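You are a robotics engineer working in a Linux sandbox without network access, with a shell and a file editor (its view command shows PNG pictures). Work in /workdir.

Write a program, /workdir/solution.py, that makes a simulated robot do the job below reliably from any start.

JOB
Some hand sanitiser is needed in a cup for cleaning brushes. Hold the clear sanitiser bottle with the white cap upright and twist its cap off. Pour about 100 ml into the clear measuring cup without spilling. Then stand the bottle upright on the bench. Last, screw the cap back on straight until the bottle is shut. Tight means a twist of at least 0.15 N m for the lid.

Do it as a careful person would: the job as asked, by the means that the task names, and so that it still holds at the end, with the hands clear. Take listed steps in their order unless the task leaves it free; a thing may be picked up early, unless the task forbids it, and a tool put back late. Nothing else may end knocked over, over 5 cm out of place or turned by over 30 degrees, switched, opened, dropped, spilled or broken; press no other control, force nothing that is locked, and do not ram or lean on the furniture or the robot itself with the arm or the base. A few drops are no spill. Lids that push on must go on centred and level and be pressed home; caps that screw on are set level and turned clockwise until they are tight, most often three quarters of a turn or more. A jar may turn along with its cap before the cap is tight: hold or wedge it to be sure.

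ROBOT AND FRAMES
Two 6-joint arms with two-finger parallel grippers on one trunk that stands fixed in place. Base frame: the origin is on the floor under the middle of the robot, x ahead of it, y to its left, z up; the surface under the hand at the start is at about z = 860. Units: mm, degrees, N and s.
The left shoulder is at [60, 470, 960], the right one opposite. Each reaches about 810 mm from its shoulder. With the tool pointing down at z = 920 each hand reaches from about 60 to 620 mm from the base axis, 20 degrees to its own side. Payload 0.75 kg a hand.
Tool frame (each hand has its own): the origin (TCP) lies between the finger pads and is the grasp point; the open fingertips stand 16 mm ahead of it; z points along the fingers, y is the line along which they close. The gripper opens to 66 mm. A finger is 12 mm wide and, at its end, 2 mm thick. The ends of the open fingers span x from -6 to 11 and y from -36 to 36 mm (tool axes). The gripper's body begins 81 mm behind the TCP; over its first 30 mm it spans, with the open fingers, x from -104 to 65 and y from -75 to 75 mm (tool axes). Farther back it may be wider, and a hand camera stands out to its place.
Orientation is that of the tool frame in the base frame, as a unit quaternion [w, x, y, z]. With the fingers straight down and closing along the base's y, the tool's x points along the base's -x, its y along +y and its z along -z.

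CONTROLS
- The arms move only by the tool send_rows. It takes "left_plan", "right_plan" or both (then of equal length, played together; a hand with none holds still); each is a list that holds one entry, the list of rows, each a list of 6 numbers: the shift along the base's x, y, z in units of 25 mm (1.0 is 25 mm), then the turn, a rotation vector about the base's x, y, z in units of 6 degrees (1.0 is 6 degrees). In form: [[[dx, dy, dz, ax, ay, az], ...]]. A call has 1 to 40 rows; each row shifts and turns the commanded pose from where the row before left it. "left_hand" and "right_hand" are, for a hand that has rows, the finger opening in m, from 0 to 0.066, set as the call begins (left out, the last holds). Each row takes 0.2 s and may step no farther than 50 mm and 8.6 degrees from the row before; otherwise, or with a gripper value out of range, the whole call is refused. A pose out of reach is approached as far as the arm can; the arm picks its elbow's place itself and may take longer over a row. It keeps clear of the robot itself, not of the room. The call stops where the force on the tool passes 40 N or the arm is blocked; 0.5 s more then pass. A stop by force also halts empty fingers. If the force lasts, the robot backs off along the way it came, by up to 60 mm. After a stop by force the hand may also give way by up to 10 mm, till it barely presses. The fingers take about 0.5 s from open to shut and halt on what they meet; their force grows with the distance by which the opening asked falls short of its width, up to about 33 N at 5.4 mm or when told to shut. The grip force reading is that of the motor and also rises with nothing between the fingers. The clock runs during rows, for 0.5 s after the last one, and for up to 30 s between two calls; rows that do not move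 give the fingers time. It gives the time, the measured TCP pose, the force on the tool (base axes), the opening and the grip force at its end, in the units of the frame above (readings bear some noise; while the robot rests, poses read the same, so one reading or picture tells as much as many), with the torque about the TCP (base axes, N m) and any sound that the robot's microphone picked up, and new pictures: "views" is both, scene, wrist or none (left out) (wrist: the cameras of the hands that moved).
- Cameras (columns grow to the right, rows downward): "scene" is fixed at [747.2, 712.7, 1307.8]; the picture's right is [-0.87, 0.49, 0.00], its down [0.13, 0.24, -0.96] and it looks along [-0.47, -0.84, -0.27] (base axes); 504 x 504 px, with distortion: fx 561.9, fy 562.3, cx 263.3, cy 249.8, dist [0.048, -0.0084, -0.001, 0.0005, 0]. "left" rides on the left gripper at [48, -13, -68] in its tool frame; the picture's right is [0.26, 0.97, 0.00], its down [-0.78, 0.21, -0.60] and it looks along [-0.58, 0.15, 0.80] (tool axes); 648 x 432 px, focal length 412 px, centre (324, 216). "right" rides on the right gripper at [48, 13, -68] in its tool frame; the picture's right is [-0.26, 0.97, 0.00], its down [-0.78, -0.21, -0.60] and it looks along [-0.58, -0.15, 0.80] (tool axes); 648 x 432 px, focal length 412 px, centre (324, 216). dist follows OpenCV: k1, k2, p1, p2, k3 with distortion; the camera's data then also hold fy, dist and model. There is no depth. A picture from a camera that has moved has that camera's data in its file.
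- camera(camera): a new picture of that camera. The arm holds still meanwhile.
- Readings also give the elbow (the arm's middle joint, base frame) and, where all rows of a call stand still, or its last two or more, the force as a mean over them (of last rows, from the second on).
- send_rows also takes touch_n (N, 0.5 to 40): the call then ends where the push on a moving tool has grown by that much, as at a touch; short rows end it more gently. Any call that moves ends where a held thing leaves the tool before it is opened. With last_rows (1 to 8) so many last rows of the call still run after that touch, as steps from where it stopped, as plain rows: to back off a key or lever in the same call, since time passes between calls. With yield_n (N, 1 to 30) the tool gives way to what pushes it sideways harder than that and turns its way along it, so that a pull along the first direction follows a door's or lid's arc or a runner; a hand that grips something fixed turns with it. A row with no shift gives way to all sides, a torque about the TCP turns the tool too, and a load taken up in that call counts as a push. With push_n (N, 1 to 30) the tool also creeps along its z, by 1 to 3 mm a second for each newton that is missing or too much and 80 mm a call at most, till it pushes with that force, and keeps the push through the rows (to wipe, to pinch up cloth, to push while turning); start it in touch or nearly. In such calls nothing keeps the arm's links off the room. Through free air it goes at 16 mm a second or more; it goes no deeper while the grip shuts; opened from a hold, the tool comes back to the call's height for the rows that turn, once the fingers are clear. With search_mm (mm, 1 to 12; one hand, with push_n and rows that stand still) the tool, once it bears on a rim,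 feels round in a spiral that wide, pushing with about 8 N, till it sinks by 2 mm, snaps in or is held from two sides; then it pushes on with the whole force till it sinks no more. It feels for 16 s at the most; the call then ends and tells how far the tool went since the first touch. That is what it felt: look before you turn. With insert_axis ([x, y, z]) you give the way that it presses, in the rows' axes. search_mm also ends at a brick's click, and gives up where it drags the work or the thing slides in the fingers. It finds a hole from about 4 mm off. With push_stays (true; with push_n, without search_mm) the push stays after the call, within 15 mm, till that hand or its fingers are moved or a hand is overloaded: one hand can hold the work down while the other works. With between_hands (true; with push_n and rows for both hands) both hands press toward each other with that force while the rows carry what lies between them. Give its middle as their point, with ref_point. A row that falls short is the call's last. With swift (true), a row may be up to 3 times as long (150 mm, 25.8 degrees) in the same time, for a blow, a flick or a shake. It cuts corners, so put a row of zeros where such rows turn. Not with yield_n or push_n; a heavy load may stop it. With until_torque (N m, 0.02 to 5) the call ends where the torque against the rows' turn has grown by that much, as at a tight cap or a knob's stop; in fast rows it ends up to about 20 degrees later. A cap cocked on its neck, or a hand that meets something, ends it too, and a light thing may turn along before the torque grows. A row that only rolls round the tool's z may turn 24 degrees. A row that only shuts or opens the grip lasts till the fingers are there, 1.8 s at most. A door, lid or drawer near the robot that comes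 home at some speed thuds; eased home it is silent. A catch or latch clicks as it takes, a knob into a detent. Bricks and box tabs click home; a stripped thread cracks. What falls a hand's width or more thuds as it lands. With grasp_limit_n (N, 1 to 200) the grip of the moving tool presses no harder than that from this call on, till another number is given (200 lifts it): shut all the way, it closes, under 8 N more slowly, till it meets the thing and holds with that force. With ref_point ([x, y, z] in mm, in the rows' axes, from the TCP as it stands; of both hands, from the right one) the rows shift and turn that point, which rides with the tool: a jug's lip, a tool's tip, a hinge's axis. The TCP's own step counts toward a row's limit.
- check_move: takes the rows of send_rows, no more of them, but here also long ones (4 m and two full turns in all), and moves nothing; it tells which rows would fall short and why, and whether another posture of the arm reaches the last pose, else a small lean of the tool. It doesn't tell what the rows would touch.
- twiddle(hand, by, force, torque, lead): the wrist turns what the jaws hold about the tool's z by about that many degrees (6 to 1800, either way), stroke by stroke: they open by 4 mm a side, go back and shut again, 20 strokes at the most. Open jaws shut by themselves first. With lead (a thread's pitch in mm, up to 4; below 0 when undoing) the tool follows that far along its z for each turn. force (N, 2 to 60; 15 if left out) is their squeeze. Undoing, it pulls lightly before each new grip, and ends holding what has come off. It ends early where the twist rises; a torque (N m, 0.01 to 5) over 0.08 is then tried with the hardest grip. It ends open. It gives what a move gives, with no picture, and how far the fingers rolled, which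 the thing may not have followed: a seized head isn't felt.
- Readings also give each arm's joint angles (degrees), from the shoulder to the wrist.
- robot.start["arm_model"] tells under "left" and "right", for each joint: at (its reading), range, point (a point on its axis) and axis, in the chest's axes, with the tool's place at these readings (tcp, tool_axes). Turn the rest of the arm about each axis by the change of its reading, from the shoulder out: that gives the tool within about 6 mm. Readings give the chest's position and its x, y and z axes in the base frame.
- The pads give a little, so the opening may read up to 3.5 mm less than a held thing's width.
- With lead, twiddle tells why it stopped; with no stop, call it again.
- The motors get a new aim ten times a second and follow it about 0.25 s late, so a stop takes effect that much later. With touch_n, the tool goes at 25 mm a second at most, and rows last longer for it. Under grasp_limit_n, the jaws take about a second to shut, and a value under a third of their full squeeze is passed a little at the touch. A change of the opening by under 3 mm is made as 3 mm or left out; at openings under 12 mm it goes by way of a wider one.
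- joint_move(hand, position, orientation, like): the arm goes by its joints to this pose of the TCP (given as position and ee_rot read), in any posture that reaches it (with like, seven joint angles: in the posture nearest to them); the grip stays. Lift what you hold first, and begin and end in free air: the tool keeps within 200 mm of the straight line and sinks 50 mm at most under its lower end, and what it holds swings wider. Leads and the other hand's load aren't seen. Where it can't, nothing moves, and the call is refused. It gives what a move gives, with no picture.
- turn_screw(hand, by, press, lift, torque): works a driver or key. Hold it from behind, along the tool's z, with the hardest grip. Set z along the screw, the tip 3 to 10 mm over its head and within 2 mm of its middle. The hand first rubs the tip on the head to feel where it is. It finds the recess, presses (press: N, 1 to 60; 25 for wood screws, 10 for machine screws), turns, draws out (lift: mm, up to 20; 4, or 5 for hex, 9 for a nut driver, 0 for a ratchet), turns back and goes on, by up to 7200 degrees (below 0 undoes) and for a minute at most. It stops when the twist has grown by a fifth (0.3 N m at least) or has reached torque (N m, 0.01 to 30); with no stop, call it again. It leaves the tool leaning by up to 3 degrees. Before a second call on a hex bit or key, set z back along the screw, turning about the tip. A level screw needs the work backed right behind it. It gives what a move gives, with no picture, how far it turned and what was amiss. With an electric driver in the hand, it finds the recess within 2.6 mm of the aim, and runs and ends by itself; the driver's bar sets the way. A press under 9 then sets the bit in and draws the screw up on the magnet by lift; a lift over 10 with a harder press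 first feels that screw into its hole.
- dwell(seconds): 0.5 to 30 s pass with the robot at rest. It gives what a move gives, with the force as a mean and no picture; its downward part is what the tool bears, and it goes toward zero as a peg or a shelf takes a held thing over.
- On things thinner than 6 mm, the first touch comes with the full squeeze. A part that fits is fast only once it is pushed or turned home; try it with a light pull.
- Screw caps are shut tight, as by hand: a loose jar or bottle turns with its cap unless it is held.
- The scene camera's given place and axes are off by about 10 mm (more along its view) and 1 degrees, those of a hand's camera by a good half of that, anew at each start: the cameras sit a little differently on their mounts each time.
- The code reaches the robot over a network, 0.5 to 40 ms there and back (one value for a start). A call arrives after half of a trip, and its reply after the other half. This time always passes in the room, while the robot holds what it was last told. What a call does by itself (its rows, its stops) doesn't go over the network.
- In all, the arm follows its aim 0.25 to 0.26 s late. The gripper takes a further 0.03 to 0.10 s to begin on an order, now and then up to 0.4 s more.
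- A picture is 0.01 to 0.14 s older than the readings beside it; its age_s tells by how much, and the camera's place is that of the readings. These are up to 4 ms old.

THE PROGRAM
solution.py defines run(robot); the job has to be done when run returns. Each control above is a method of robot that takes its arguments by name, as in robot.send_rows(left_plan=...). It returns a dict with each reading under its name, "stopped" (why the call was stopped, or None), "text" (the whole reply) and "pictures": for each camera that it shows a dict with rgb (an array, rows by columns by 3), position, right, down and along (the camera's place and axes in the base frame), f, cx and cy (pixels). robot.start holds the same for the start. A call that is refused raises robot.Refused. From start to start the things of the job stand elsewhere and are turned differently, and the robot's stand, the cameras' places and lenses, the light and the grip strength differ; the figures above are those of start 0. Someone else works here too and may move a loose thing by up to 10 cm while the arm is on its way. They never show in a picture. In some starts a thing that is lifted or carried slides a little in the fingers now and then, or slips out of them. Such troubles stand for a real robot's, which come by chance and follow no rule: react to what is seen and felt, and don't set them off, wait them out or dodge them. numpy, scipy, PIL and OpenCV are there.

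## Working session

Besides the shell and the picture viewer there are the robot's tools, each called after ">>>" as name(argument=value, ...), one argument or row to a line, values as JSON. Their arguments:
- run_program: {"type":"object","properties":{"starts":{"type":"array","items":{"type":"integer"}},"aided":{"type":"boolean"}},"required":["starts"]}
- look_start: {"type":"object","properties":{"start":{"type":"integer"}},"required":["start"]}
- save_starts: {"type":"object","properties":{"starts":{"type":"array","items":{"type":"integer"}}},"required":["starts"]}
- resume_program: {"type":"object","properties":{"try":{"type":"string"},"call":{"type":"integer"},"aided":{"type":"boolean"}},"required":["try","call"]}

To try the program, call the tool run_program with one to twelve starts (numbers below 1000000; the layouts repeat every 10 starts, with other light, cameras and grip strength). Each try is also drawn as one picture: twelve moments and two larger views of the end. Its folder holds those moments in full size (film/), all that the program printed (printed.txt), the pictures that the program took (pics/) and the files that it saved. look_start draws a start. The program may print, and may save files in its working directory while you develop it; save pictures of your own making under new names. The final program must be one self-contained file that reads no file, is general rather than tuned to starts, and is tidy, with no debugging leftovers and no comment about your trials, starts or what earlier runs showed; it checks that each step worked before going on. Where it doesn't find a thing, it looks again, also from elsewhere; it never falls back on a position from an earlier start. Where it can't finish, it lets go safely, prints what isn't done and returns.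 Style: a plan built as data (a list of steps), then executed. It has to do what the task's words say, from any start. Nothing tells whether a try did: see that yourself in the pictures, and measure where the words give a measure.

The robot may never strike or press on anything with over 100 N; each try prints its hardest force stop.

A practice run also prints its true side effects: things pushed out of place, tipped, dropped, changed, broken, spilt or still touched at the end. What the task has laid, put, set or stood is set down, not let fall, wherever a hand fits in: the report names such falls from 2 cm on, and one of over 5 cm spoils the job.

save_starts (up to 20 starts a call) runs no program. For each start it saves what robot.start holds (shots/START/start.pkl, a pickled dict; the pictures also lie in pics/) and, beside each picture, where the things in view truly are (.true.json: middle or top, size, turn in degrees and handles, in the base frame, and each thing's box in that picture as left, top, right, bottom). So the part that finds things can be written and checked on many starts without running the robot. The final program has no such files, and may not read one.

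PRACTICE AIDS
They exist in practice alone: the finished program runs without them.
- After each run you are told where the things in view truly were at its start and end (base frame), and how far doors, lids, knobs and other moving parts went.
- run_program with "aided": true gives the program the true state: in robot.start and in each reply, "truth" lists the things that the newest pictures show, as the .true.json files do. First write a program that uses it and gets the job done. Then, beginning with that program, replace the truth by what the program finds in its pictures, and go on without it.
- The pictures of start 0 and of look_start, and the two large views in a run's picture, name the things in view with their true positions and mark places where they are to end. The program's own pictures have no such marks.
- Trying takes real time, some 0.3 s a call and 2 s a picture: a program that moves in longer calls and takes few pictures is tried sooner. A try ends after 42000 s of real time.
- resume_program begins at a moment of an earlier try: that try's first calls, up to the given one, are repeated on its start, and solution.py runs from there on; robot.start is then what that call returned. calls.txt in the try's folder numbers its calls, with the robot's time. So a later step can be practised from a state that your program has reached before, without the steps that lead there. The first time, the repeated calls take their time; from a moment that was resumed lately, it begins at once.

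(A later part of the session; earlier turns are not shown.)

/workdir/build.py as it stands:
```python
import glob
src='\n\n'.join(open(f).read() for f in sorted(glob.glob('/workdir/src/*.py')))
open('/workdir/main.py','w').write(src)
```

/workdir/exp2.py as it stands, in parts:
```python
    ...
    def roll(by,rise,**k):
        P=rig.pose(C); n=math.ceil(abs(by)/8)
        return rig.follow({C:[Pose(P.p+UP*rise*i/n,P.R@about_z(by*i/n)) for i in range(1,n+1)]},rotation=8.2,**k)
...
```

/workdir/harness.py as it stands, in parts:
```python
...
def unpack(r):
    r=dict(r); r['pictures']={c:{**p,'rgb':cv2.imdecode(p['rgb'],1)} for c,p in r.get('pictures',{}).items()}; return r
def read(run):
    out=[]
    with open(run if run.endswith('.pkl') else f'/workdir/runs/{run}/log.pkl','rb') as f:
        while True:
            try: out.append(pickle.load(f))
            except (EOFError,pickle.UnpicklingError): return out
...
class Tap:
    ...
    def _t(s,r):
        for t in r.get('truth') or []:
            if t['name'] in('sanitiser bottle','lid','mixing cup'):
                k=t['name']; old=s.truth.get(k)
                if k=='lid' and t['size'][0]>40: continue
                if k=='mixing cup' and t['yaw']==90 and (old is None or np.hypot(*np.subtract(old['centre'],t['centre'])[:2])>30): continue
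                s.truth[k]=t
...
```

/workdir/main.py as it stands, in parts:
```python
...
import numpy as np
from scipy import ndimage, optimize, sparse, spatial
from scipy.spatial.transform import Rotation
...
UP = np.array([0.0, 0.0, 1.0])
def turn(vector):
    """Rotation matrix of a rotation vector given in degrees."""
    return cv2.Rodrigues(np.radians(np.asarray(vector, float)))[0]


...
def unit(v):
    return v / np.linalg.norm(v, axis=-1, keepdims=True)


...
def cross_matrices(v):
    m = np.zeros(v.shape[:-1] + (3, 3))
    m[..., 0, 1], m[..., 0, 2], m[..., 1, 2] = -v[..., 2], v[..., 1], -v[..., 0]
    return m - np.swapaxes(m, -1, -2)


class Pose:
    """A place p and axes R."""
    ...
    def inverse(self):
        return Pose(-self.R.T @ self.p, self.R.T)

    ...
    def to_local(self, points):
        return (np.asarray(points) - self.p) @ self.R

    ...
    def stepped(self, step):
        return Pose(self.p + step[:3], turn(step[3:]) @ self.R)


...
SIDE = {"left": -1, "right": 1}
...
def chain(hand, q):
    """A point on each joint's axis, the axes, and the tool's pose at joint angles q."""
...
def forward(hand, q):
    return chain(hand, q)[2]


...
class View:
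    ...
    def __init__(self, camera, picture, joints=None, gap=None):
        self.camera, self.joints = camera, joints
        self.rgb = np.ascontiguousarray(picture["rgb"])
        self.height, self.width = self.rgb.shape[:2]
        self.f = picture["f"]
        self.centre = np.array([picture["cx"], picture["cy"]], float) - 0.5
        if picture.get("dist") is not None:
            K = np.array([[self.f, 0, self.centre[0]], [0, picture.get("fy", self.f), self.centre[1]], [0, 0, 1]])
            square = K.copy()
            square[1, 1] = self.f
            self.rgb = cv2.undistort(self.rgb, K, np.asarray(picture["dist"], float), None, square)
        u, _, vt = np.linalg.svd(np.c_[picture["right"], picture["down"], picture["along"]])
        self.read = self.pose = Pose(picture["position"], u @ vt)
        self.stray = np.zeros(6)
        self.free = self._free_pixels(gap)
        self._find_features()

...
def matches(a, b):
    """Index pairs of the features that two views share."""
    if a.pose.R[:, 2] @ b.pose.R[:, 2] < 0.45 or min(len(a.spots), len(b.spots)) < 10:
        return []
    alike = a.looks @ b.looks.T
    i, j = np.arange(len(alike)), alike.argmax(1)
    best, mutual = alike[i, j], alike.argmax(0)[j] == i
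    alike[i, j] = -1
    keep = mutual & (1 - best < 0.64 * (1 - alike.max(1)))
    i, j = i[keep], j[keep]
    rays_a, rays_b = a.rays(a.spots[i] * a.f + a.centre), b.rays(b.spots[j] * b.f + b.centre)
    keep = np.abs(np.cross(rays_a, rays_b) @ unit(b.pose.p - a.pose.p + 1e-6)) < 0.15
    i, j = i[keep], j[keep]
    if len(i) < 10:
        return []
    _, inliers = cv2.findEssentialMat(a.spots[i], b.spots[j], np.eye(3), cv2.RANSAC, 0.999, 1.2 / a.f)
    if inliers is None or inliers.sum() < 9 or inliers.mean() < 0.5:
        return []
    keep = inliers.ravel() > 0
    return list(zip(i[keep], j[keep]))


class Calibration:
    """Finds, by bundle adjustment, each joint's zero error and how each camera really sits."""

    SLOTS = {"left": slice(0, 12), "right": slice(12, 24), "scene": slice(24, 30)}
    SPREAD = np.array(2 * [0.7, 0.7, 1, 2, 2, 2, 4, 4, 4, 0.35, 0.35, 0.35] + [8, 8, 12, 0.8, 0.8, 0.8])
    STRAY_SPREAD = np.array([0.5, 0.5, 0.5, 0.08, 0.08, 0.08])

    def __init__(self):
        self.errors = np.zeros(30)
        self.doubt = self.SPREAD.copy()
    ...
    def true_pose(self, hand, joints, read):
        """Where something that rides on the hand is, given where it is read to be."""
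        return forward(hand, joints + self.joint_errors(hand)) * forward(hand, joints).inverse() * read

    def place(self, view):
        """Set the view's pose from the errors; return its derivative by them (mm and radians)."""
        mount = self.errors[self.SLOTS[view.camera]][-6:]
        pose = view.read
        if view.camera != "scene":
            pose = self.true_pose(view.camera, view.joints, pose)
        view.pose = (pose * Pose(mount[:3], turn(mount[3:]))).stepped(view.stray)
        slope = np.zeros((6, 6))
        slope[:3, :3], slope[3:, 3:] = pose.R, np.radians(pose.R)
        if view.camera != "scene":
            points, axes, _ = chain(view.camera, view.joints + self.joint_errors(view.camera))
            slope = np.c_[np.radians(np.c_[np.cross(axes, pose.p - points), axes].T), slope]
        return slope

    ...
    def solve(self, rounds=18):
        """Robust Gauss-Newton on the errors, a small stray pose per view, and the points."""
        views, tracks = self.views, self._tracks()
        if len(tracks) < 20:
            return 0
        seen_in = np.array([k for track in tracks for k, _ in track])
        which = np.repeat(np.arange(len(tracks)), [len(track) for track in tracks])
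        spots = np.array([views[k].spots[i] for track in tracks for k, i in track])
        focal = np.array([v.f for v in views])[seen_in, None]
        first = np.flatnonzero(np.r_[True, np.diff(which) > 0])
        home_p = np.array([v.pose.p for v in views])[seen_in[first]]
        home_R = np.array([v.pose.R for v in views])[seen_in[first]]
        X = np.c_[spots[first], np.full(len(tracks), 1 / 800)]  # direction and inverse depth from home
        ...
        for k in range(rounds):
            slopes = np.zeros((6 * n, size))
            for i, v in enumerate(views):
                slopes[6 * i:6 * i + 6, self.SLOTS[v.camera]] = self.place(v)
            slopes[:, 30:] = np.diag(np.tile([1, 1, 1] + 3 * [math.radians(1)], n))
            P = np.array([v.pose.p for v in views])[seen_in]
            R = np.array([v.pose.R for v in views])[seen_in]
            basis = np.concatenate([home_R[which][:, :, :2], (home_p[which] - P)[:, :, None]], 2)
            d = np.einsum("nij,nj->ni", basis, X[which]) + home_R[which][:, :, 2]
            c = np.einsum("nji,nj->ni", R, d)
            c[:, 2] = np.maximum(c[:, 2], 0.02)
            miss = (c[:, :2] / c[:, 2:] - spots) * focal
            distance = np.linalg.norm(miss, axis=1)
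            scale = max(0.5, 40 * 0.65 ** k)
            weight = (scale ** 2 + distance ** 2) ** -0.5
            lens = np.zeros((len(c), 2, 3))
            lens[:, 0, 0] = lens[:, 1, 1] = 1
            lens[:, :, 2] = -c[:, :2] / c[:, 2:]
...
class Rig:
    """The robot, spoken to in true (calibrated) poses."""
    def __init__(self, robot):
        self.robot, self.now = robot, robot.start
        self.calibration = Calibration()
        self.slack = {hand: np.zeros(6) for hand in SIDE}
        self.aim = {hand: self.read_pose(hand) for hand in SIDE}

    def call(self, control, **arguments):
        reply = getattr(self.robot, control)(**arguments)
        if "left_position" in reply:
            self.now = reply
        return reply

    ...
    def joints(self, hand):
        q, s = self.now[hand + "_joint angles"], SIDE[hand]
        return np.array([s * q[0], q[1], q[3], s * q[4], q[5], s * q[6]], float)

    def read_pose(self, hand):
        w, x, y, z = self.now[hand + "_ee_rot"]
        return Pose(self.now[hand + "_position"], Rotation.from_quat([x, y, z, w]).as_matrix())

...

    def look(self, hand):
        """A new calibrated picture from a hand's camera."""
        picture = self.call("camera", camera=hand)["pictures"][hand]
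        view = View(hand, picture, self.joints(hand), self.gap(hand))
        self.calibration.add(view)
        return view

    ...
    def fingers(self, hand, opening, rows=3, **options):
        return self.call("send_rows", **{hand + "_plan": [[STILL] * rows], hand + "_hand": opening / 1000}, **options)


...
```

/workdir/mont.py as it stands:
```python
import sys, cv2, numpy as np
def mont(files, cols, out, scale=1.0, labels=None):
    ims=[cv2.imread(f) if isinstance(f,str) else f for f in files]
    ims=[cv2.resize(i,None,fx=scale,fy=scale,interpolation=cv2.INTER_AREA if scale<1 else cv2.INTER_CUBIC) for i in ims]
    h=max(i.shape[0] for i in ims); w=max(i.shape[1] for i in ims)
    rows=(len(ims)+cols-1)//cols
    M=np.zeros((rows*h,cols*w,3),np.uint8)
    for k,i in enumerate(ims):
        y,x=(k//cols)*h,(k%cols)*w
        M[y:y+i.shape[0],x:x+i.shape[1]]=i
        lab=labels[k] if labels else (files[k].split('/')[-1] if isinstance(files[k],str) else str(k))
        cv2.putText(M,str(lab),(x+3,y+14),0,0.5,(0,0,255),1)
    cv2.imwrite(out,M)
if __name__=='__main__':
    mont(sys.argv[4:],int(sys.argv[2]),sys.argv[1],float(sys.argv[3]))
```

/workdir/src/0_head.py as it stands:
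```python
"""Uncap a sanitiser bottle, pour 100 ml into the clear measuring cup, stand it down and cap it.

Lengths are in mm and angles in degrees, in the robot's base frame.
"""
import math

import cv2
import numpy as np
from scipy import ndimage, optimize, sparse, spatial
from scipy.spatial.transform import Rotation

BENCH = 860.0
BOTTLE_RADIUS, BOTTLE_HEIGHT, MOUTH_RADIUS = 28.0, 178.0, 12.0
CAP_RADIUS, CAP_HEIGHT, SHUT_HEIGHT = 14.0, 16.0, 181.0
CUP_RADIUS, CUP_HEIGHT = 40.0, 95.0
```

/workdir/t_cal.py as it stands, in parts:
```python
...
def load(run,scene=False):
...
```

```bash
cd /workdir && cat > src/b_calib.py <<'E'
# ---------------------------------------------------------------- pictures and self-calibration

# The two corners of each open fingertip in the right tool's frame; the left hand is its mirror image.
TIP_CORNERS = np.array([[7.1, -33.1, 17.4], [-3.0, -32.8, 16.8], [7.1, 33.2, 17.6], [-2.7, 32.7, 16.7]])


class View:
    """One picture of a hand's camera. read is the camera's pose as reported, pose the calibrated one."""

    def __init__(self, hand, picture, joints):
        self.hand, self.joints = hand, joints
        self.rgb = np.ascontiguousarray(picture["rgb"])
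        self.f = picture["f"]
        self.centre = np.array([picture["cx"], picture["cy"]], float) - 0.5
        if picture.get("dist") is not None:
            K = np.array([[self.f, 0, self.centre[0]], [0, picture.get("fy", self.f), self.centre[1]], [0, 0, 1]])
            square = K.copy()
            square[1, 1] = self.f
            self.rgb = cv2.undistort(self.rgb, K, np.asarray(picture["dist"], float), None, square)
        u, _, vt = np.linalg.svd(np.c_[picture["right"], picture["down"], picture["along"]])
        self.read = self.pose = Pose(picture["position"], u @ vt)
        self.stray = np.zeros(6)
        self.free = np.ones(self.rgb.shape[:2], np.uint8)

    def find_features(self):
        grey = (0.6 * self.rgb.min(2) + 0.4 * self.rgb.mean(2)).astype(np.uint8)
        sift = cv2.SIFT_create(nfeatures=1000, contrastThreshold=0.015, enable_precise_upscale=True)
        keys, looks = sift.detectAndCompute(grey, cv2.erode(self.free, np.ones((9, 9))))
        looks = np.zeros((0, 128), np.float32) if looks is None else looks
        self.looks = np.sqrt(looks / (looks.sum(1, keepdims=True) + 1e-6))
        self.spots = (np.array([k.pt for k in keys]).reshape(-1, 2) - self.centre) / self.f

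    def project(self, points):
        c = self.pose.to_local(points)
        return c[..., :2] / np.maximum(c[..., 2:], 1e-3) * self.f + self.centre

    def rays(self, pixels):
        x = (np.asarray(pixels, float) - self.centre) / self.f
        return unit(np.concatenate([x, np.ones(x.shape[:-1] + (1,))], -1) @ self.pose.R.T)

    def shades(self, blur):
        """Log of the blurred picture, NaN where a finger is in the way."""
        shades = np.log(cv2.GaussianBlur(self.rgb.astype(np.float32), (0, 0), blur) + 12)
        shades[self.free == 0] = np.nan
        return shades

    def sample(self, image, points):
        """An image's values where the points fall in this view, NaN outside it."""
        pixels = self.project(points).astype(np.float32)
        flat = pixels.reshape(-1, 2)
        padded = np.resize(flat, (len(flat) // 1024 + 1, 1024, 2))
        values = cv2.remap(image, padded, None, cv2.INTER_LINEAR, borderValue=(np.nan,) * 4)
        return values.reshape((-1,) + image.shape[2:])[:len(flat)].reshape(pixels.shape[:-1] + image.shape[2:])


def find_fingers(views):
    """What stays dark in all views of one hand: the pixels free of it, and the fingertips' corners."""
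    mirror = SIDE[views[0].hand]
    grey = np.max([v.rgb.min(2) for v in views], 0)[:, ::mirror]
    dark = (grey < np.percentile(grey, [8, 65]).mean()).astype(np.uint8)
    outlines = sorted(cv2.findContours(dark, cv2.RETR_EXTERNAL, cv2.CHAIN_APPROX_NONE)[0], key=cv2.contourArea)[-2:]
    free = cv2.erode(cv2.drawContours(np.ones_like(dark), outlines, -1, 0, -1), np.ones((9, 9)))
    outlines.sort(key=lambda outline: outline[:, 0, 0].mean())
    corners = []
    for outline, ahead, way in zip(outlines, ((0.3, -1), (-0.85, -0.5)), (-1, 1)):
        outline = outline[:, 0].astype(np.float32)
        outline = np.roll(outline, -np.argmax(outline @ ahead), 0)[::way]
        edges = []
        for a, b in ((-80, -12), (6, 26), (50, 120)):
            dx, dy, x, y = cv2.fitLine(outline[a:b], cv2.DIST_HUBER, 0, 0.01, 0.01).ravel()
            outward = np.array([-dy, dx]) * np.sign((outline[b] - outline[a]) @ (dx, dy)) * way
            edges.append([*outward, -outward @ (x, y) - 0.45])
        corners += [np.cross(a, b) for a, b in zip(edges, edges[1:])]
    corners = np.array(corners)[:, :2] / np.array(corners)[:, 2:]
    if mirror < 0:
        corners[:, 0] = grey.shape[1] - 1 - corners[:, 0]
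    return np.ascontiguousarray(free[:, ::mirror]), corners


def matches(a, b):
    """Index pairs of the features that two views share."""
    if a.pose.R[:, 2] @ b.pose.R[:, 2] < 0.45 or min(len(a.spots), len(b.spots)) < 10:
        return []
    alike = a.looks @ b.looks.T
    i, j = np.arange(len(alike)), alike.argmax(1)
    best, mutual = alike[i, j], alike.argmax(0)[j] == i
    alike[i, j] = -1
    keep = mutual & (1 - best < 0.64 * (1 - alike.max(1)))
    i, j = i[keep], j[keep]
    rays_a, rays_b = a.rays(a.spots[i] * a.f + a.centre), b.rays(b.spots[j] * b.f + b.centre)
    keep = np.abs(np.cross(rays_a, rays_b) @ unit(b.pose.p - a.pose.p + 1e-6)) < 0.15
    i, j = i[keep], j[keep]
    if len(i) < 10:
        return []
    _, inliers = cv2.findEssentialMat(a.spots[i], b.spots[j], np.eye(3), cv2.RANSAC, 0.999, 1.2 / a.f)
    if inliers is None or inliers.sum() < 9 or inliers.mean() < 0.5:
        return []
    keep = inliers.ravel() > 0
    return list(zip(i[keep], j[keep]))


def lens_slope(c):
    """Derivative of the picture's coordinates (as tangents) by points c in the camera's frame."""
    slope = np.zeros((len(c), 2, 3))
    slope[:, 0, 0] = slope[:, 1, 1] = 1
    slope[:, :, 2] = -c[:, :2] / c[:, 2:]
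    return slope / c[:, 2, None, None]


class Calibration:
    """Finds, by bundle adjustment, each joint's zero error and how each camera really sits."""

    SLOTS = {"left": slice(0, 12), "right": slice(12, 24)}
    SPREAD = np.array(2 * [0.7, 0.7, 1, 2, 2, 2, 4, 4, 7, 0.35, 0.35, 0.35])
    STRAY_SPREAD = np.array([0.5, 0.5, 0.5, 0.08, 0.08, 0.08])

    def __init__(self, mounts):
        self.mounts = mounts
        self.errors = np.zeros(24)
        self.views, self.links = [], []
        self.free, self.tips = {}, {}
        self.points = np.zeros((0, 3))

    def joint_errors(self, hand):
        return self.errors[self.SLOTS[hand]][:6]

    def _mount_error(self, hand):
        error = self.errors[self.SLOTS[hand]][6:]
        return Pose(error[:3], turn(error[3:]))

    def camera(self, hand):
        """The camera's pose in its tool's frame."""
        return self.mounts[hand] * self._mount_error(hand)

    def true_pose(self, hand, joints, read):
        """Where something that rides on the hand is, given where it is read to be."""
        return forward(hand, joints + self.joint_errors(hand)) * forward(hand, joints).inverse() * read

    def place(self, view):
        """Set the view's pose from the errors; return its derivative by them (mm and radians)."""
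        pose = self.true_pose(view.hand, view.joints, view.read)
        view.pose = (pose * self._mount_error(view.hand)).stepped(view.stray)
        points, axes, _ = chain(view.hand, view.joints + self.joint_errors(view.hand))
        by_joints = np.radians(np.c_[np.cross(axes, pose.p - points), axes].T)
        return np.c_[by_joints, linalg.block_diag(pose.R, np.radians(pose.R))]

    def add(self, views):
        """Take in views of both hands with open fingers."""
        for hand in SIDE:
            own = [v for v in self.views + views if v.hand == hand]
            self.free[hand], corners = find_fingers(own)
            self.tips[hand] = (corners - own[0].centre) / own[0].f
        for view in views:
            view.free = self.free[view.hand]
            view.find_features()
            self.place(view)
            n = len(self.views)
            for k, other in enumerate(self.views):
                self.links += [((n, i), (k, j)) for i, j in matches(view, other)]
            self.views.append(view)

    def _tracks(self):
        root = {}

        def find(x):
            while root.setdefault(x, x) != x:
                root[x] = x = root[root[x]]
            return x

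        for a, b in self.links:
            root[find(a)] = find(b)
        groups = {}
        for x in list(root):
            groups.setdefault(find(x), []).append(x)
        return [g for g in groups.values() if len({k for k, _ in g}) == len(g)]

    def _fingertip_terms(self, size, scale):
        """Weighted misses of the fingertips' corners, and their derivative by the errors."""
        misses, slopes = [], []
        for hand, seen in self.tips.items():
            c = self.camera(hand).to_local(TIP_CORNERS * [1, SIDE[hand], 1])
            miss = c[:, :2] / c[:, 2:] - seen
            weight = ((2 * scale / 400) ** 2 + (miss ** 2).sum(1, keepdims=True)) ** -0.5
            by_mount = np.concatenate([-lens_slope(c), lens_slope(c) @ np.radians(cross_matrices(c))], 2)
            slope = np.zeros((8, size))
            slope[:, self.SLOTS[hand]][:, 6:] = (by_mount * weight[:, None]).reshape(8, 6)
            misses.append((miss * weight).ravel())
            slopes.append(slope)
        return np.concatenate(misses), np.concatenate(slopes)

    def solve(self, rounds=18):
        """Robust Gauss-Newton on the errors, a small stray pose per view, and the points.

        Returns how many sightings of the points fit.
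        """
        views, tracks = self.views, self._tracks()
        if len(tracks) < 20:
            return 0
        seen_in = np.array([k for track in tracks for k, _ in track])
        which = np.repeat(np.arange(len(tracks)), [len(track) for track in tracks])
        spots = np.array([views[k].spots[i] for track in tracks for k, i in track])
        focal = np.array([v.f for v in views])[seen_in, None]
        first = np.flatnonzero(np.r_[True, np.diff(which) > 0])
        home_p = np.array([v.pose.p for v in views])[seen_in[first]]
        home_R = np.array([v.pose.R for v in views])[seen_in[first]]
        X = np.c_[spots[first], np.full(len(tracks), 1 / 800)]  # direction and inverse depth from home
        n, size = len(views), 24 + 6 * len(views)
        prior = np.r_[self.SPREAD, np.tile(self.STRAY_SPREAD, n)] ** -2.0
        rows = np.arange(2 * len(spots)).reshape(-1, 2, 1)

        def spread_out(blocks, index, count):
            width = blocks.shape[2]
            r, c = np.broadcast_arrays(rows, index[:, None, None] * width + np.arange(width))
            return sparse.csr_matrix((blocks.ravel(), (r.ravel(), c.ravel())), (rows.size, count * width))

        for k in range(rounds):
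            slopes = np.zeros((6 * n, size))
            for i, v in enumerate(views):
                slopes[6 * i:6 * i + 6, self.SLOTS[v.hand]] = self.place(v)
            slopes[:, 24:] = np.diag(np.tile([1, 1, 1] + 3 * [math.radians(1)], n))
            P = np.array([v.pose.p for v in views])[seen_in]
            R = np.array([v.pose.R for v in views])[seen_in]
            basis = np.concatenate([home_R[which][:, :, :2], (home_p[which] - P)[:, :, None]], 2)
            d = np.einsum("nij,nj->ni", basis, X[which]) + home_R[which][:, :, 2]
            c = np.einsum("nji,nj->ni", R, d)
            c[:, 2] = np.maximum(c[:, 2], 0.02)
            miss = (c[:, :2] / c[:, 2:] - spots) * focal
            distance = np.linalg.norm(miss, axis=1)
            scale = max(0.5, 40 * 0.65 ** k)
            weight = (scale ** 2 + distance ** 2) ** -0.5
            by_d = lens_slope(c) * (focal[:, 0] * weight)[:, None, None] @ R.transpose(0, 2, 1)
            by_point = by_d @ basis
            by_view = np.concatenate([-by_d * X[which, 2, None, None], by_d @ cross_matrices(d)], 2)
            A, B = spread_out(by_view, seen_in, n), spread_out(by_point, which, len(X))
            residual = (miss * weight[:, None]).ravel()
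            own = np.add.reduceat(by_point.transpose(0, 2, 1) @ by_point, first) + np.diag([1e-2, 1e-2, 1e4])
            own = np.linalg.inv(own)
            own_inverse = sparse.bsr_matrix((own, np.arange(len(X)), np.arange(len(X) + 1)))
            shared = A.T @ B
            tip_miss, tip_slope = self._fingertip_terms(size, scale)
            H = slopes.T @ (A.T @ A - shared @ own_inverse @ shared.T).toarray() @ slopes
            H += np.diag(prior) + tip_slope.T @ tip_slope
            g = slopes.T @ (A.T @ residual - shared @ (own_inverse @ (B.T @ residual)))
            g += prior * np.r_[self.errors, np.ravel([v.stray for v in views])] + tip_slope.T @ tip_miss
            step = -np.linalg.solve(H, g) * (k >= 2)
            X -= (own_inverse @ (B.T @ residual + shared.T @ (slopes @ step))).reshape(-1, 3)
            X[:, 2] = np.clip(X[:, 2], 1e-5, 1 / 60)
            self.errors += step[:24]
            for v, change in zip(views, step[24:].reshape(-1, 6)):
                v.stray = v.stray + change
        for v in views:
            self.place(v)
        good = distance < 1.2
        sure = (np.bincount(which, good) >= 3) & (np.sqrt(own[:, 2, 2]) / X[:, 2] ** 2 < 6)
        points = home_p + np.einsum("nij,nj->ni", home_R, np.c_[X[:, :2], np.ones(len(X))]) / X[:, 2:]
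        self.points = points[sure]
        return int(good.sum())
E
python - <<'E'
s=open('/workdir/src/0_head.py').read()
s=s.replace("from scipy import ndimage","from scipy import linalg, ndimage"); open('/workdir/src/0_head.py','w').write(s)
s=open('/workdir/src/d_motion.py').read()
s=s.replace("        self.calibration = Calibration()\n","""        self.calibration = Calibration({hand: self.read_pose(hand).inverse() * self.view_of(hand, self.now).read
                                        for hand in SIDE})
""")
a=s.index("    def look("); b=s.index("    # moves")
s=s[:a]+'''    def view_of(self, hand, reply):
        return View(hand, reply["pictures"][hand], self.joints(hand))

    def look(self, hand):
        """A new calibrated picture from a hand's camera."""
        view = self.view_of(hand, self.call("camera", camera=hand))
        view.free = self.calibration.free.get(hand, view.free)
        self.calibration.place(view)
        return view

'''+s[b:]
open('/workdir/src/d_motion.py','w').write(s)
E
python build.py; rm runs/*/cal.pkl
cat > dv.py <<'E'
"""dev: load a run's log, calibrate from its survey, give calibrated Views."""
import harness,pickle,os,glob
from main import *
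from mont import mont
np.set_printoptions(precision=1,suppress=True,linewidth=200)
def runs(pat): return sorted((os.path.basename(d) for d in glob.glob('/workdir/runs/'+pat)),key=lambda r:(r[:3],int(r.split('start')[1])))
class Run:
    def __init__(s,run,ncal=18):
        s.name=run; s.L=harness.read(run); s.rig=Rig(type('R',(),{'start':harness.unpack(s.L[0][2])})); s.nows=[]; now=None; s.T=[]; tap=harness.Tap.__new__(harness.Tap); tap.__dict__['truth']={}
        for name,kw,r in s.L:
            if 'left_position' in r: now=r
            s.nows.append(now); tap._t(r); s.T.append(dict(tap.truth))
        f=f'/workdir/runs/{run}/cal.pkl'; C=s.cal=s.rig.calibration
        s.survey=[s.view(n,c) for n in range(ncal+1) for c in s.L[n][2].get('pictures',{}) if c!='scene']
        if os.path.exists(f):
            C.errors,C.free,C.points,st,s.good=pickle.load(open(f,'rb'))
            for v,k in zip(s.survey,st): v.stray=k; v.free=C.free[v.hand]; C.place(v)
        else:
            C.add(s.survey); s.good=C.solve(); pickle.dump((C.errors,C.free,C.points,[v.stray for v in s.survey],s.good),open(f,'wb'))
    def at(s,n): s.rig.now=s.nows[n]; return s.rig
    def cams(s,cam): return [n for n,(_,_,r) in enumerate(s.L) if cam in r.get('pictures',{})]
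    def tags(s,tag): return [int(l.split()[0]) for l in open(f'/workdir/runs/{s.name}/out.txt') if l[0].isdigit() and l.split(' ',1)[1].startswith(tag+' ')]
    def last(s,n,cam): return max(k for k in s.cams(cam) if k<=n)
    def view(s,n,c=None):
        P=harness.unpack(s.L[n][2])['pictures']; c=c or list(P)[0]; rig=s.at(n)
        if c=='scene': return View(c,P[c],None)
        v=View(c,P[c],rig.joints(c)); v.free=rig.calibration.free.get(c,v.free); rig.calibration.place(v); return v
    def foot(s,n,k='mixing cup'): return np.r_[s.T[n][k]['centre'][:2],860.]
def crop(v,centre,w,h,out=3.0,img=None):
    """Upright virtual view centred on a point: w x h mm at `out` px per mm."""
    d=centre-v.pose.p; z=unit(d); x=unit(np.cross(z,UP)); y=np.cross(z,x)
    gx,gy=np.meshgrid((np.arange(int(w*out))-w*out/2)/out,(np.arange(int(h*out))-h*out/2)/out)
    p=v.project(centre+gx[...,None]*x+gy[...,None]*y).astype(np.float32)
    return cv2.remap(v.rgb if img is None else img,p[...,0],p[...,1],cv2.INTER_CUBIC)[:,:,::-1].copy()
def seen(v,p,m=0):
    x,y=v.project(p); return m<=x<648-m and m<=y<432-m and v.free[int(y),int(x)]>0
def out(ims,cols,labels=None,scale=1.0): mont(ims,cols,'view/a.png',scale,labels)
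E
python - <<'E'
from dv import *
ims=[];ims2=[]
for r in runs('00[78]_*'):
    R=Run(r); z=R.cal.points[:,2]; z=z[abs(z-860)<8]; print(r[-2:],R.good,len(z),'%.1f'%np.median(z),end=' | ')
    B,K=R.foot(18,'sanitiser bottle'),R.foot(18)
    if len(ims)<9 and r[2]=='8':
        V=sorted((v for v in R.survey if seen(v,B,20) and seen(v,B+UP*180,20)),key=lambda v:np.linalg.norm(v.pose.p-B)); ims.append(crop(V[len(ims)%2],B+UP*95,72,190,2))
        V=sorted((v for v in R.survey if seen(v,K,30) and seen(v,K+UP*95,30)),key=lambda v:np.linalg.norm(v.pose.p-K)); ims2.append(crop(V[len(ims)%2],K+UP*50,96,140,1.5))
out(ims+ims2,9)
E
```

```text
t0 2112 187 860.7 | t1 1387 135 855.5 | t2 1677 132 860.2 | t3 1827 167 859.4 | t6 1502 131 860.5 | t7 1337 130 859.1 | t4 1719 152 857.6 | t5 1748 169 859.2 | 10 1541 163 862.6 | 11 1453 110 855.6 | 12 1436 117 861.0 | 13 1615 147 860.4 | 14 1612 165 858.1 | 15 1873 168 860.9 | 16 1504 107 861.1 | 17 1727 154 860.6 | 18 1346 136 862.8 | 19 1919 186 859.0 | 
```

View /workdir/view/a.png

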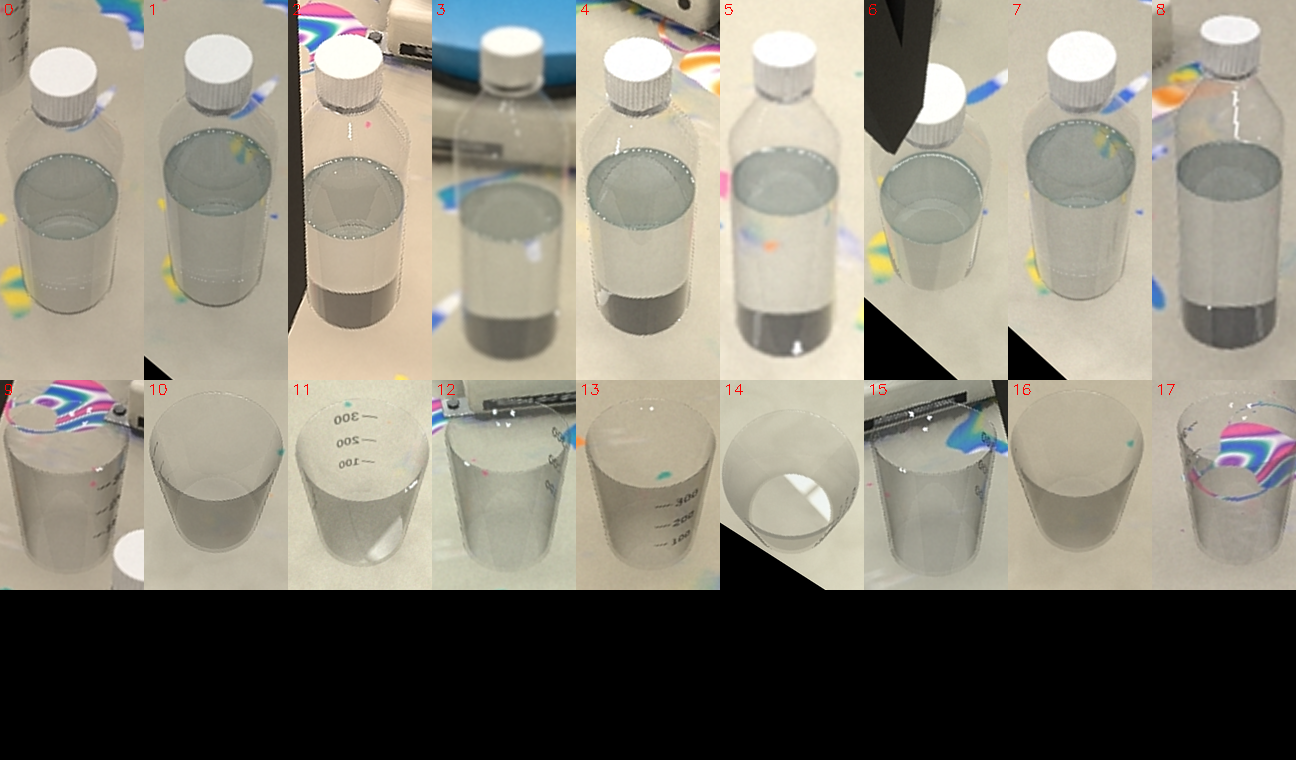

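```bash
cd /workdir
python - <<'E'
from dv import *
ims=[];lab=[]
for r,h in(('007_start6','left'),('007_start0','left'),('007_start7','right')):
    R=Run(r)
    for n in [R.tags('regripped')[0],R.tags('by cup')[0],R.tags('55')[0],R.tags('pour')[-2]]:
        k=R.last(n,h); ims.append(R.view(k).rgb[::-1,::-1,::-1].copy()); lab.append(r[-1]+':%d'%k)
out(ims,4,lab,0.5)
E
```

```text
(no output)
```

View /workdir/view/a.png

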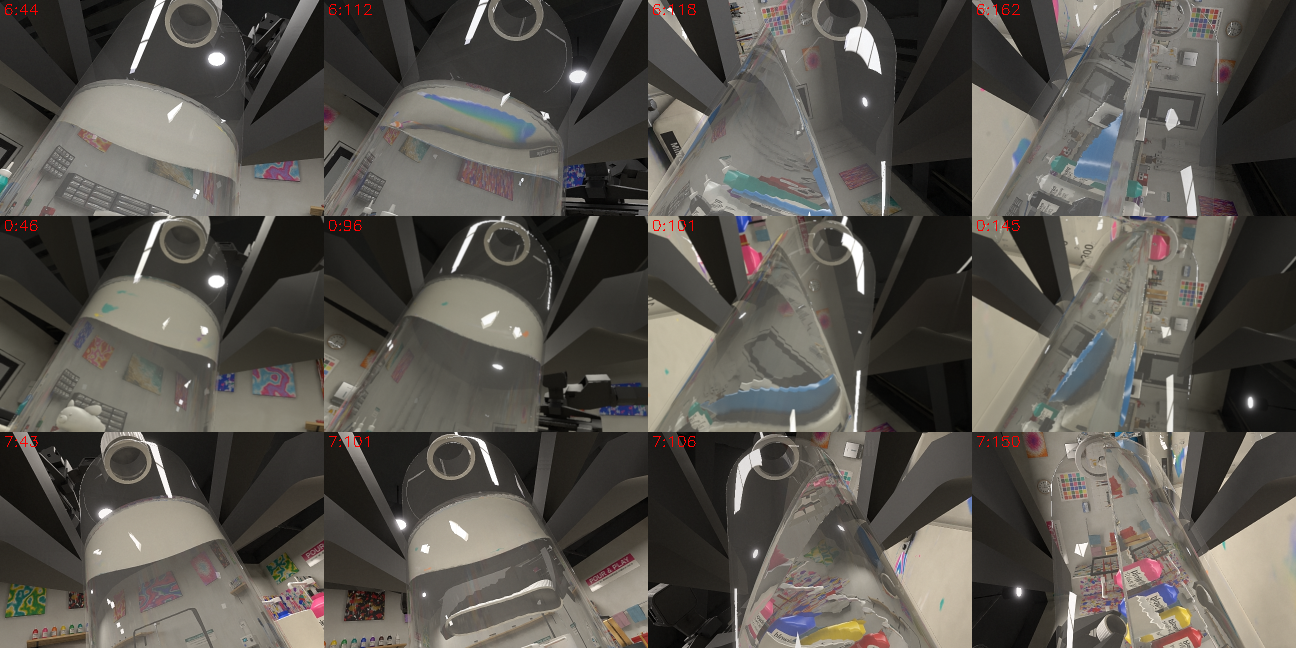

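```bash
cd /workdir && python - <<'E'
from dv import *
ims=[];lab=[]
for r,h,tags in(('007_start6','right',['above cap','cap gripped','cap up','cap over bench','cap left','cap taken','cap over','cap on']),('007_start1','left',['above cap','cap up','cap over','cap on'])):
    R=Run(r)
    for t in tags:
        k=R.last(R.tags(t)[0],h); ims.append(R.view(k).rgb[:320,130:530,::-1].copy()); lab.append(r[-1]+':'+t)
out(ims,4,lab,0.8)
E
```

```text
(no output)
```

View /workdir/view/a.png

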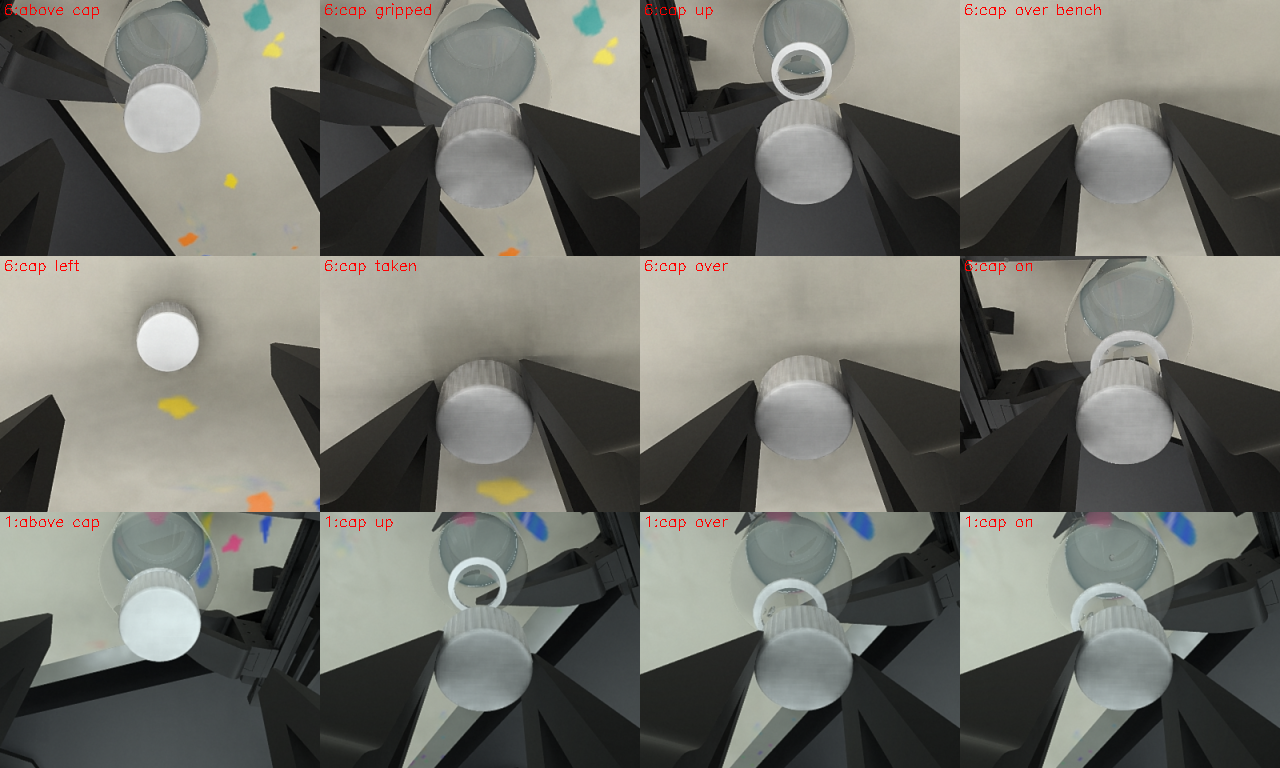

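```bash
cd /workdir
python - <<'E'
s=open('/workdir/src/b_calib.py').read()
a=s.index("    def shades("); b=s.index("    def sample(")
s=s[:a]+'''    def shades(self, blur, colour):
        """The blurred picture in one mix of colours, about 1 on the bench and NaN where a finger is in the way."""
        shades = cv2.GaussianBlur(self.rgb @ np.float32(colour), (0, 0), blur)
        shades /= np.percentile(self.rgb[::4, ::4, 1], 80) + 1
        shades[self.free == 0] = np.nan
        return shades

'''+s[b:]
open('/workdir/src/b_calib.py','w').write(s)
E
cat > src/c_edges.py <<'E'
# ---------------------------------------------------------------- outlines of round things

# An outline is a list of points on a thing's circles or sides, a row each: radius, height,
# azimuth from the camera's side (NaN-free for circles), 1 for a side, and the expected contrast
# (1: brighter inside, -1: darker inside, 0: either).
GREY, WHITENESS, REDNESS = (0.33, 0.34, 0.33), (0.0, 0.2, 0.8), (1.0, 0.3, -0.3)


def arc(radius, height, contrast, first=-180, last=180, count=24):
    azimuths = first + (np.arange(count) + 0.5) * (last - first) / count
    return np.array([[radius, height, a, 0, contrast] for a in azimuths], float)


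def sides(low, high, contrast, count=6):
    """Both sides of a cone between two (radius, height) pairs."""
    return np.array([[r, z, a, 1, contrast] for r, z in np.linspace(low, high, count) for a in (-90, 90)], float)


def trace(view, outline, centres, axis=UP):
    """The outline's points for each centre, and outward steps of one pixel across it."""
    radius, height, azimuth, is_side = outline.T[:4]
    centres = np.reshape(centres, (-1, 1, 3))
    eye = view.pose.p - centres
    rise = eye @ axis
    flat = eye - rise[..., None] * axis
    distance = np.linalg.norm(flat, axis=-1) + 1e-6
    near = flat / distance[..., None]
    across = np.cross(axis, near)
    azimuth = np.radians(azimuth) + 0 * distance
    if is_side.any():
        flare = np.polyfit(height[is_side > 0], radius[is_side > 0], 1)
        grazing = np.arccos(np.clip(np.polyval(flare, rise) / distance, -1, 1))
        azimuth = np.where(is_side, np.sign(azimuth) * grazing, azimuth)
    cos, sin = np.cos(azimuth)[..., None], np.sin(azimuth)[..., None]
    outward = cos * near + sin * across
    points = centres + radius[:, None] * outward + height[:, None] * axis
    rays = points - view.pose.p
    normals = unit(np.cross(np.where(is_side[:, None], axis, cos * across - sin * near), rays))
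    normals *= np.sign((normals * outward).sum(-1, keepdims=True))
    return points, normals * (rays @ view.pose.R[:, 2:]) / view.f


def signed(contrast, expected):
    return np.where(expected == 0, np.abs(contrast), contrast * expected)


def evidence(views, outline, centres, reach, colour=GREY, faint=0.06, axis=UP):
    """For each centre, how well (up to 1) the outline lies on edges within reach mm, over the views."""
    total, count = np.zeros(len(centres)), np.zeros(len(centres))
    for view in views:
        middle = view.project(centres + axis * outline[:, 1].mean())
        inside = np.flatnonzero((np.abs(middle - view.centre) < view.centre + 20).all(1))
        if len(inside):
            distance = np.median(np.linalg.norm(centres[inside] - view.pose.p, axis=1))
            shades = view.shades(max(0.8, 0.6 * reach * view.f / distance), colour)
            points, normals = trace(view, outline, centres[inside], axis)
            normals = unit(normals) * reach
            contrast = view.sample(shades, points - normals) - view.sample(shades, points + normals)
            total[inside] += np.nansum(np.tanh(signed(contrast, outline[:, 4]) / faint), 1) / len(outline)
            count[inside] += np.isfinite(contrast).mean(1)
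    return total / (count + 0.15 * len(views))


def grid(centre, half, step):
    """Points round a centre, so far to either side along each axis."""
    axes = [np.arange(-(h // step), h // step + 1) * step for h in half]
    return np.stack(np.meshgrid(*axes, indexing="ij"), -1).reshape(-1, 3) + centre


def peaks(centres, scores, apart, count):
    """The best centres with their scores, none within so many mm of a better one."""
    found, scores = [], scores.copy()
    while len(found) < count and np.isfinite(scores).any():
        k = np.argmax(scores)
        found.append((scores[k], centres[k]))
        scores[np.linalg.norm(centres - centres[k], axis=1) < apart] = -np.inf
    return found


def fit(views, model, start, spread, colour=GREY, faint=0.02, reach=5):
    """Numbers, about spread from start, that lay model(numbers) = (outline, centre, axis) on the edges.

    Returns them with the share of the outline's visible points that lie on an edge.
    """
    x, spread = np.array(start, float), np.array(spread, float)
    images = [view.shades(0.9, colour) for view in views]
    share = 0.0
    for pixels in (reach, reach, 3, 2, 2):
        steps = np.arange(-pixels - 1.5, pixels + 1.6, 0.5)
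        slopes, misses, weights = [], [], []
        for view, image in zip(views, images):
            outline = model(x)[0]
            (points,), (normals,) = trace(view, *model(x))
            profile = view.sample(image, points[:, None] + steps[:, None] * normals[:, None])
            seen = np.isfinite(profile).all(1)
            edge = signed(profile[seen, :-4] - profile[seen, 4:], outline[seen, 4:])
            k = np.argmax(edge[:, 1:-1] * np.exp(-0.5 * (steps[3:-3] / pixels) ** 2), 1) + 1
            before, peak, after = (edge[np.arange(len(k)), k + i] for i in (-1, 0, 1))
            nudge = np.clip((after - before) / (2 * np.maximum(2 * peak - before - after, 1e-6)), -1, 1)
            moved = np.array([trace(view, *model(x + 0.1 * e))[0][0] - points for e in np.eye(len(x))]) / 0.1
            slopes.append(((moved * normals).sum(2) / (normals ** 2).sum(1)).T[seen])
            misses.append(steps[k + 2] + 0.5 * nudge)
            weights.append(np.clip(peak / faint - 0.5, 0, 1))
        slopes, misses, weights = (np.concatenate(a) for a in (slopes, misses, weights))
        if len(misses) < 8:
            return x, 0.0
        step = np.zeros(len(x))
        for scale in (pixels, 1.5, 0.7, 0.7):
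            weighted = slopes.T * weights / (scale ** 2 + (misses - slopes @ step) ** 2) / 4
            step = np.linalg.solve(weighted @ slopes + np.diag(spread ** -2.0),
                                   weighted @ misses + (start - x) / spread ** 2)
        x += step
        share = np.mean(weights * (np.abs(misses - slopes @ step) < 1.2))
    return x, share


def fit_place(views, outline, centre, spread, axis=UP, **options):
    """The centre, near the given one, at which a rigid outline fits best."""
    return fit(views, lambda x: (outline, x, axis), centre, spread, **options)
E
python build.py; cat > t7.py <<'E'
from dv import *
import time
CAP=np.r_[arc(13.5,181,1,count=16)]
BOT=np.r_[CAP,arc(27,0,-1,-70,70,8)]
CUP=np.r_[sides((31,15),(39,85),-1,5),arc(40,95,1,-70,70,8),arc(29,0,-1,-60,60,4)]
G=grid([480,0,860],[260,480,0],6)
for r in runs('00[78]_*'):
    R=Run(r); B,K=R.foot(18,'sanitiser bottle'),R.foot(18); t=time.process_time()
    pb=peaks(G,evidence(R.survey,BOT,G,3.5,WHITENESS,0.08),40,2); pc=peaks(G,evidence(R.survey,CUP,G,3.5,GREY,0.06),50,3)
    print(r[-2:],'B',*['%.2f %s'%(s,(p-B)[:2].astype(int)) for s,p in pb],'  K',*['%.2f %s'%(s,(p-K)[:2].astype(int)) for s,p in pc],'%.1fs'%(time.process_time()-t))
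E
python t7.py
```

```text
t0 B 0.72 [-4  5] 0.39 [206 -79]   K 0.53 [-5  5] 0.29 [ 295 -283] 0.28 [ 253 -499] 1.7s
t1 B 0.73 [-1 -4] 0.34 [167   8]   K 0.54 [ 1 -3] 0.35 [163 -69] 0.32 [ 151 -123] 1.5s
t2 B 0.70 [-3  2] 0.36 [135 506]   K 0.65 [-3 -1] 0.38 [ 261 -145] 0.36 [123 287] 1.5s
t3 B 0.66 [-2 -5] 0.35 [364 -59]   K 0.47 [-4 -5] 0.36 [ 404 -329] 0.33 [ 410 -275] 1.5s
t6 B 0.77 [ 4 -4] 0.36 [214  44]   K 0.53 [ 1 -9] 0.37 [  85 -165] 0.30 [ 109 -573] 1.4s
t7 B 0.76 [ 6 -2] 0.39 [ 84 352]   K 0.58 [7 3] 0.36 [145 435] 0.34 [277  57] 1.6s
t4 B 0.63 [3 3] 0.36 [ 273 -147]   K 0.61 [-2  2] 0.31 [148 -64] 0.28 [ 106 -274] 1.4s
t5 B 0.74 [4 2] 0.38 [304 -16]   K 0.55 [ 5 -1] 0.36 [ 287 -223] 0.31 [ 281 -277] 1.5s
10 B 0.73 [-4  5] 0.38 [206 -79]   K 0.53 [-5  5] 0.32 [ 301 -295] 0.29 [ 301 -349] 1.4s
11 B 0.70 [-1 -4] 0.36 [  5 134]   K 0.55 [ 1 -3] 0.36 [163 -75] 0.29 [ 175 -471] 1.3s
12 B 0.72 [-3  2] 0.38 [225 212]   K 0.63 [-3 -1] 0.35 [ 255 -151] 0.33 [123 287] 1.4s
13 B 0.64 [-2  1] 0.37 [340 -47]   K 0.43 [-4 -5] 0.37 [ 398 -257] 0.32 [ 410 -317] 1.4s
14 B 0.65 [-3  3] 0.39 [279  21]   K 0.65 [-2  2] 0.33 [148 -58] 0.29 [ 106 -274] 1.4s
15 B 0.72 [4 2] 0.41 [298  14]   K 0.56 [5 5] 0.34 [ 293 -223] 0.29 [ 287 -277] 1.5s
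16 B 0.71 [ 4 -4] 0.36 [214  32]   K 0.54 [ 7 -9] 0.33 [  85 -201] 0.27 [ 115 -597] 1.4s
17 B 0.78 [ 6 -2] 0.44 [ 84 352]   K 0.55 [ 7 -3] 0.39 [145 435] 0.38 [277  -9] 1.5s
18 B 0.66 [ 3 -5] 0.34 [ 285 -101]   K 0.60 [ 5 -9] 0.36 [ 257 -237] 0.33 [ 251 -291] 1.4s
19 B 0.76 [8 3] 0.39 [ 254 -171]   K 0.59 [8 2] 0.35 [ 248 -214] 0.28 [ 242 -286] 1.5s/workdir/main.py:44: RuntimeWarning: invalid value encountered in divide
  return v / np.linalg.norm(v, axis=-1, keepdims=True)
```

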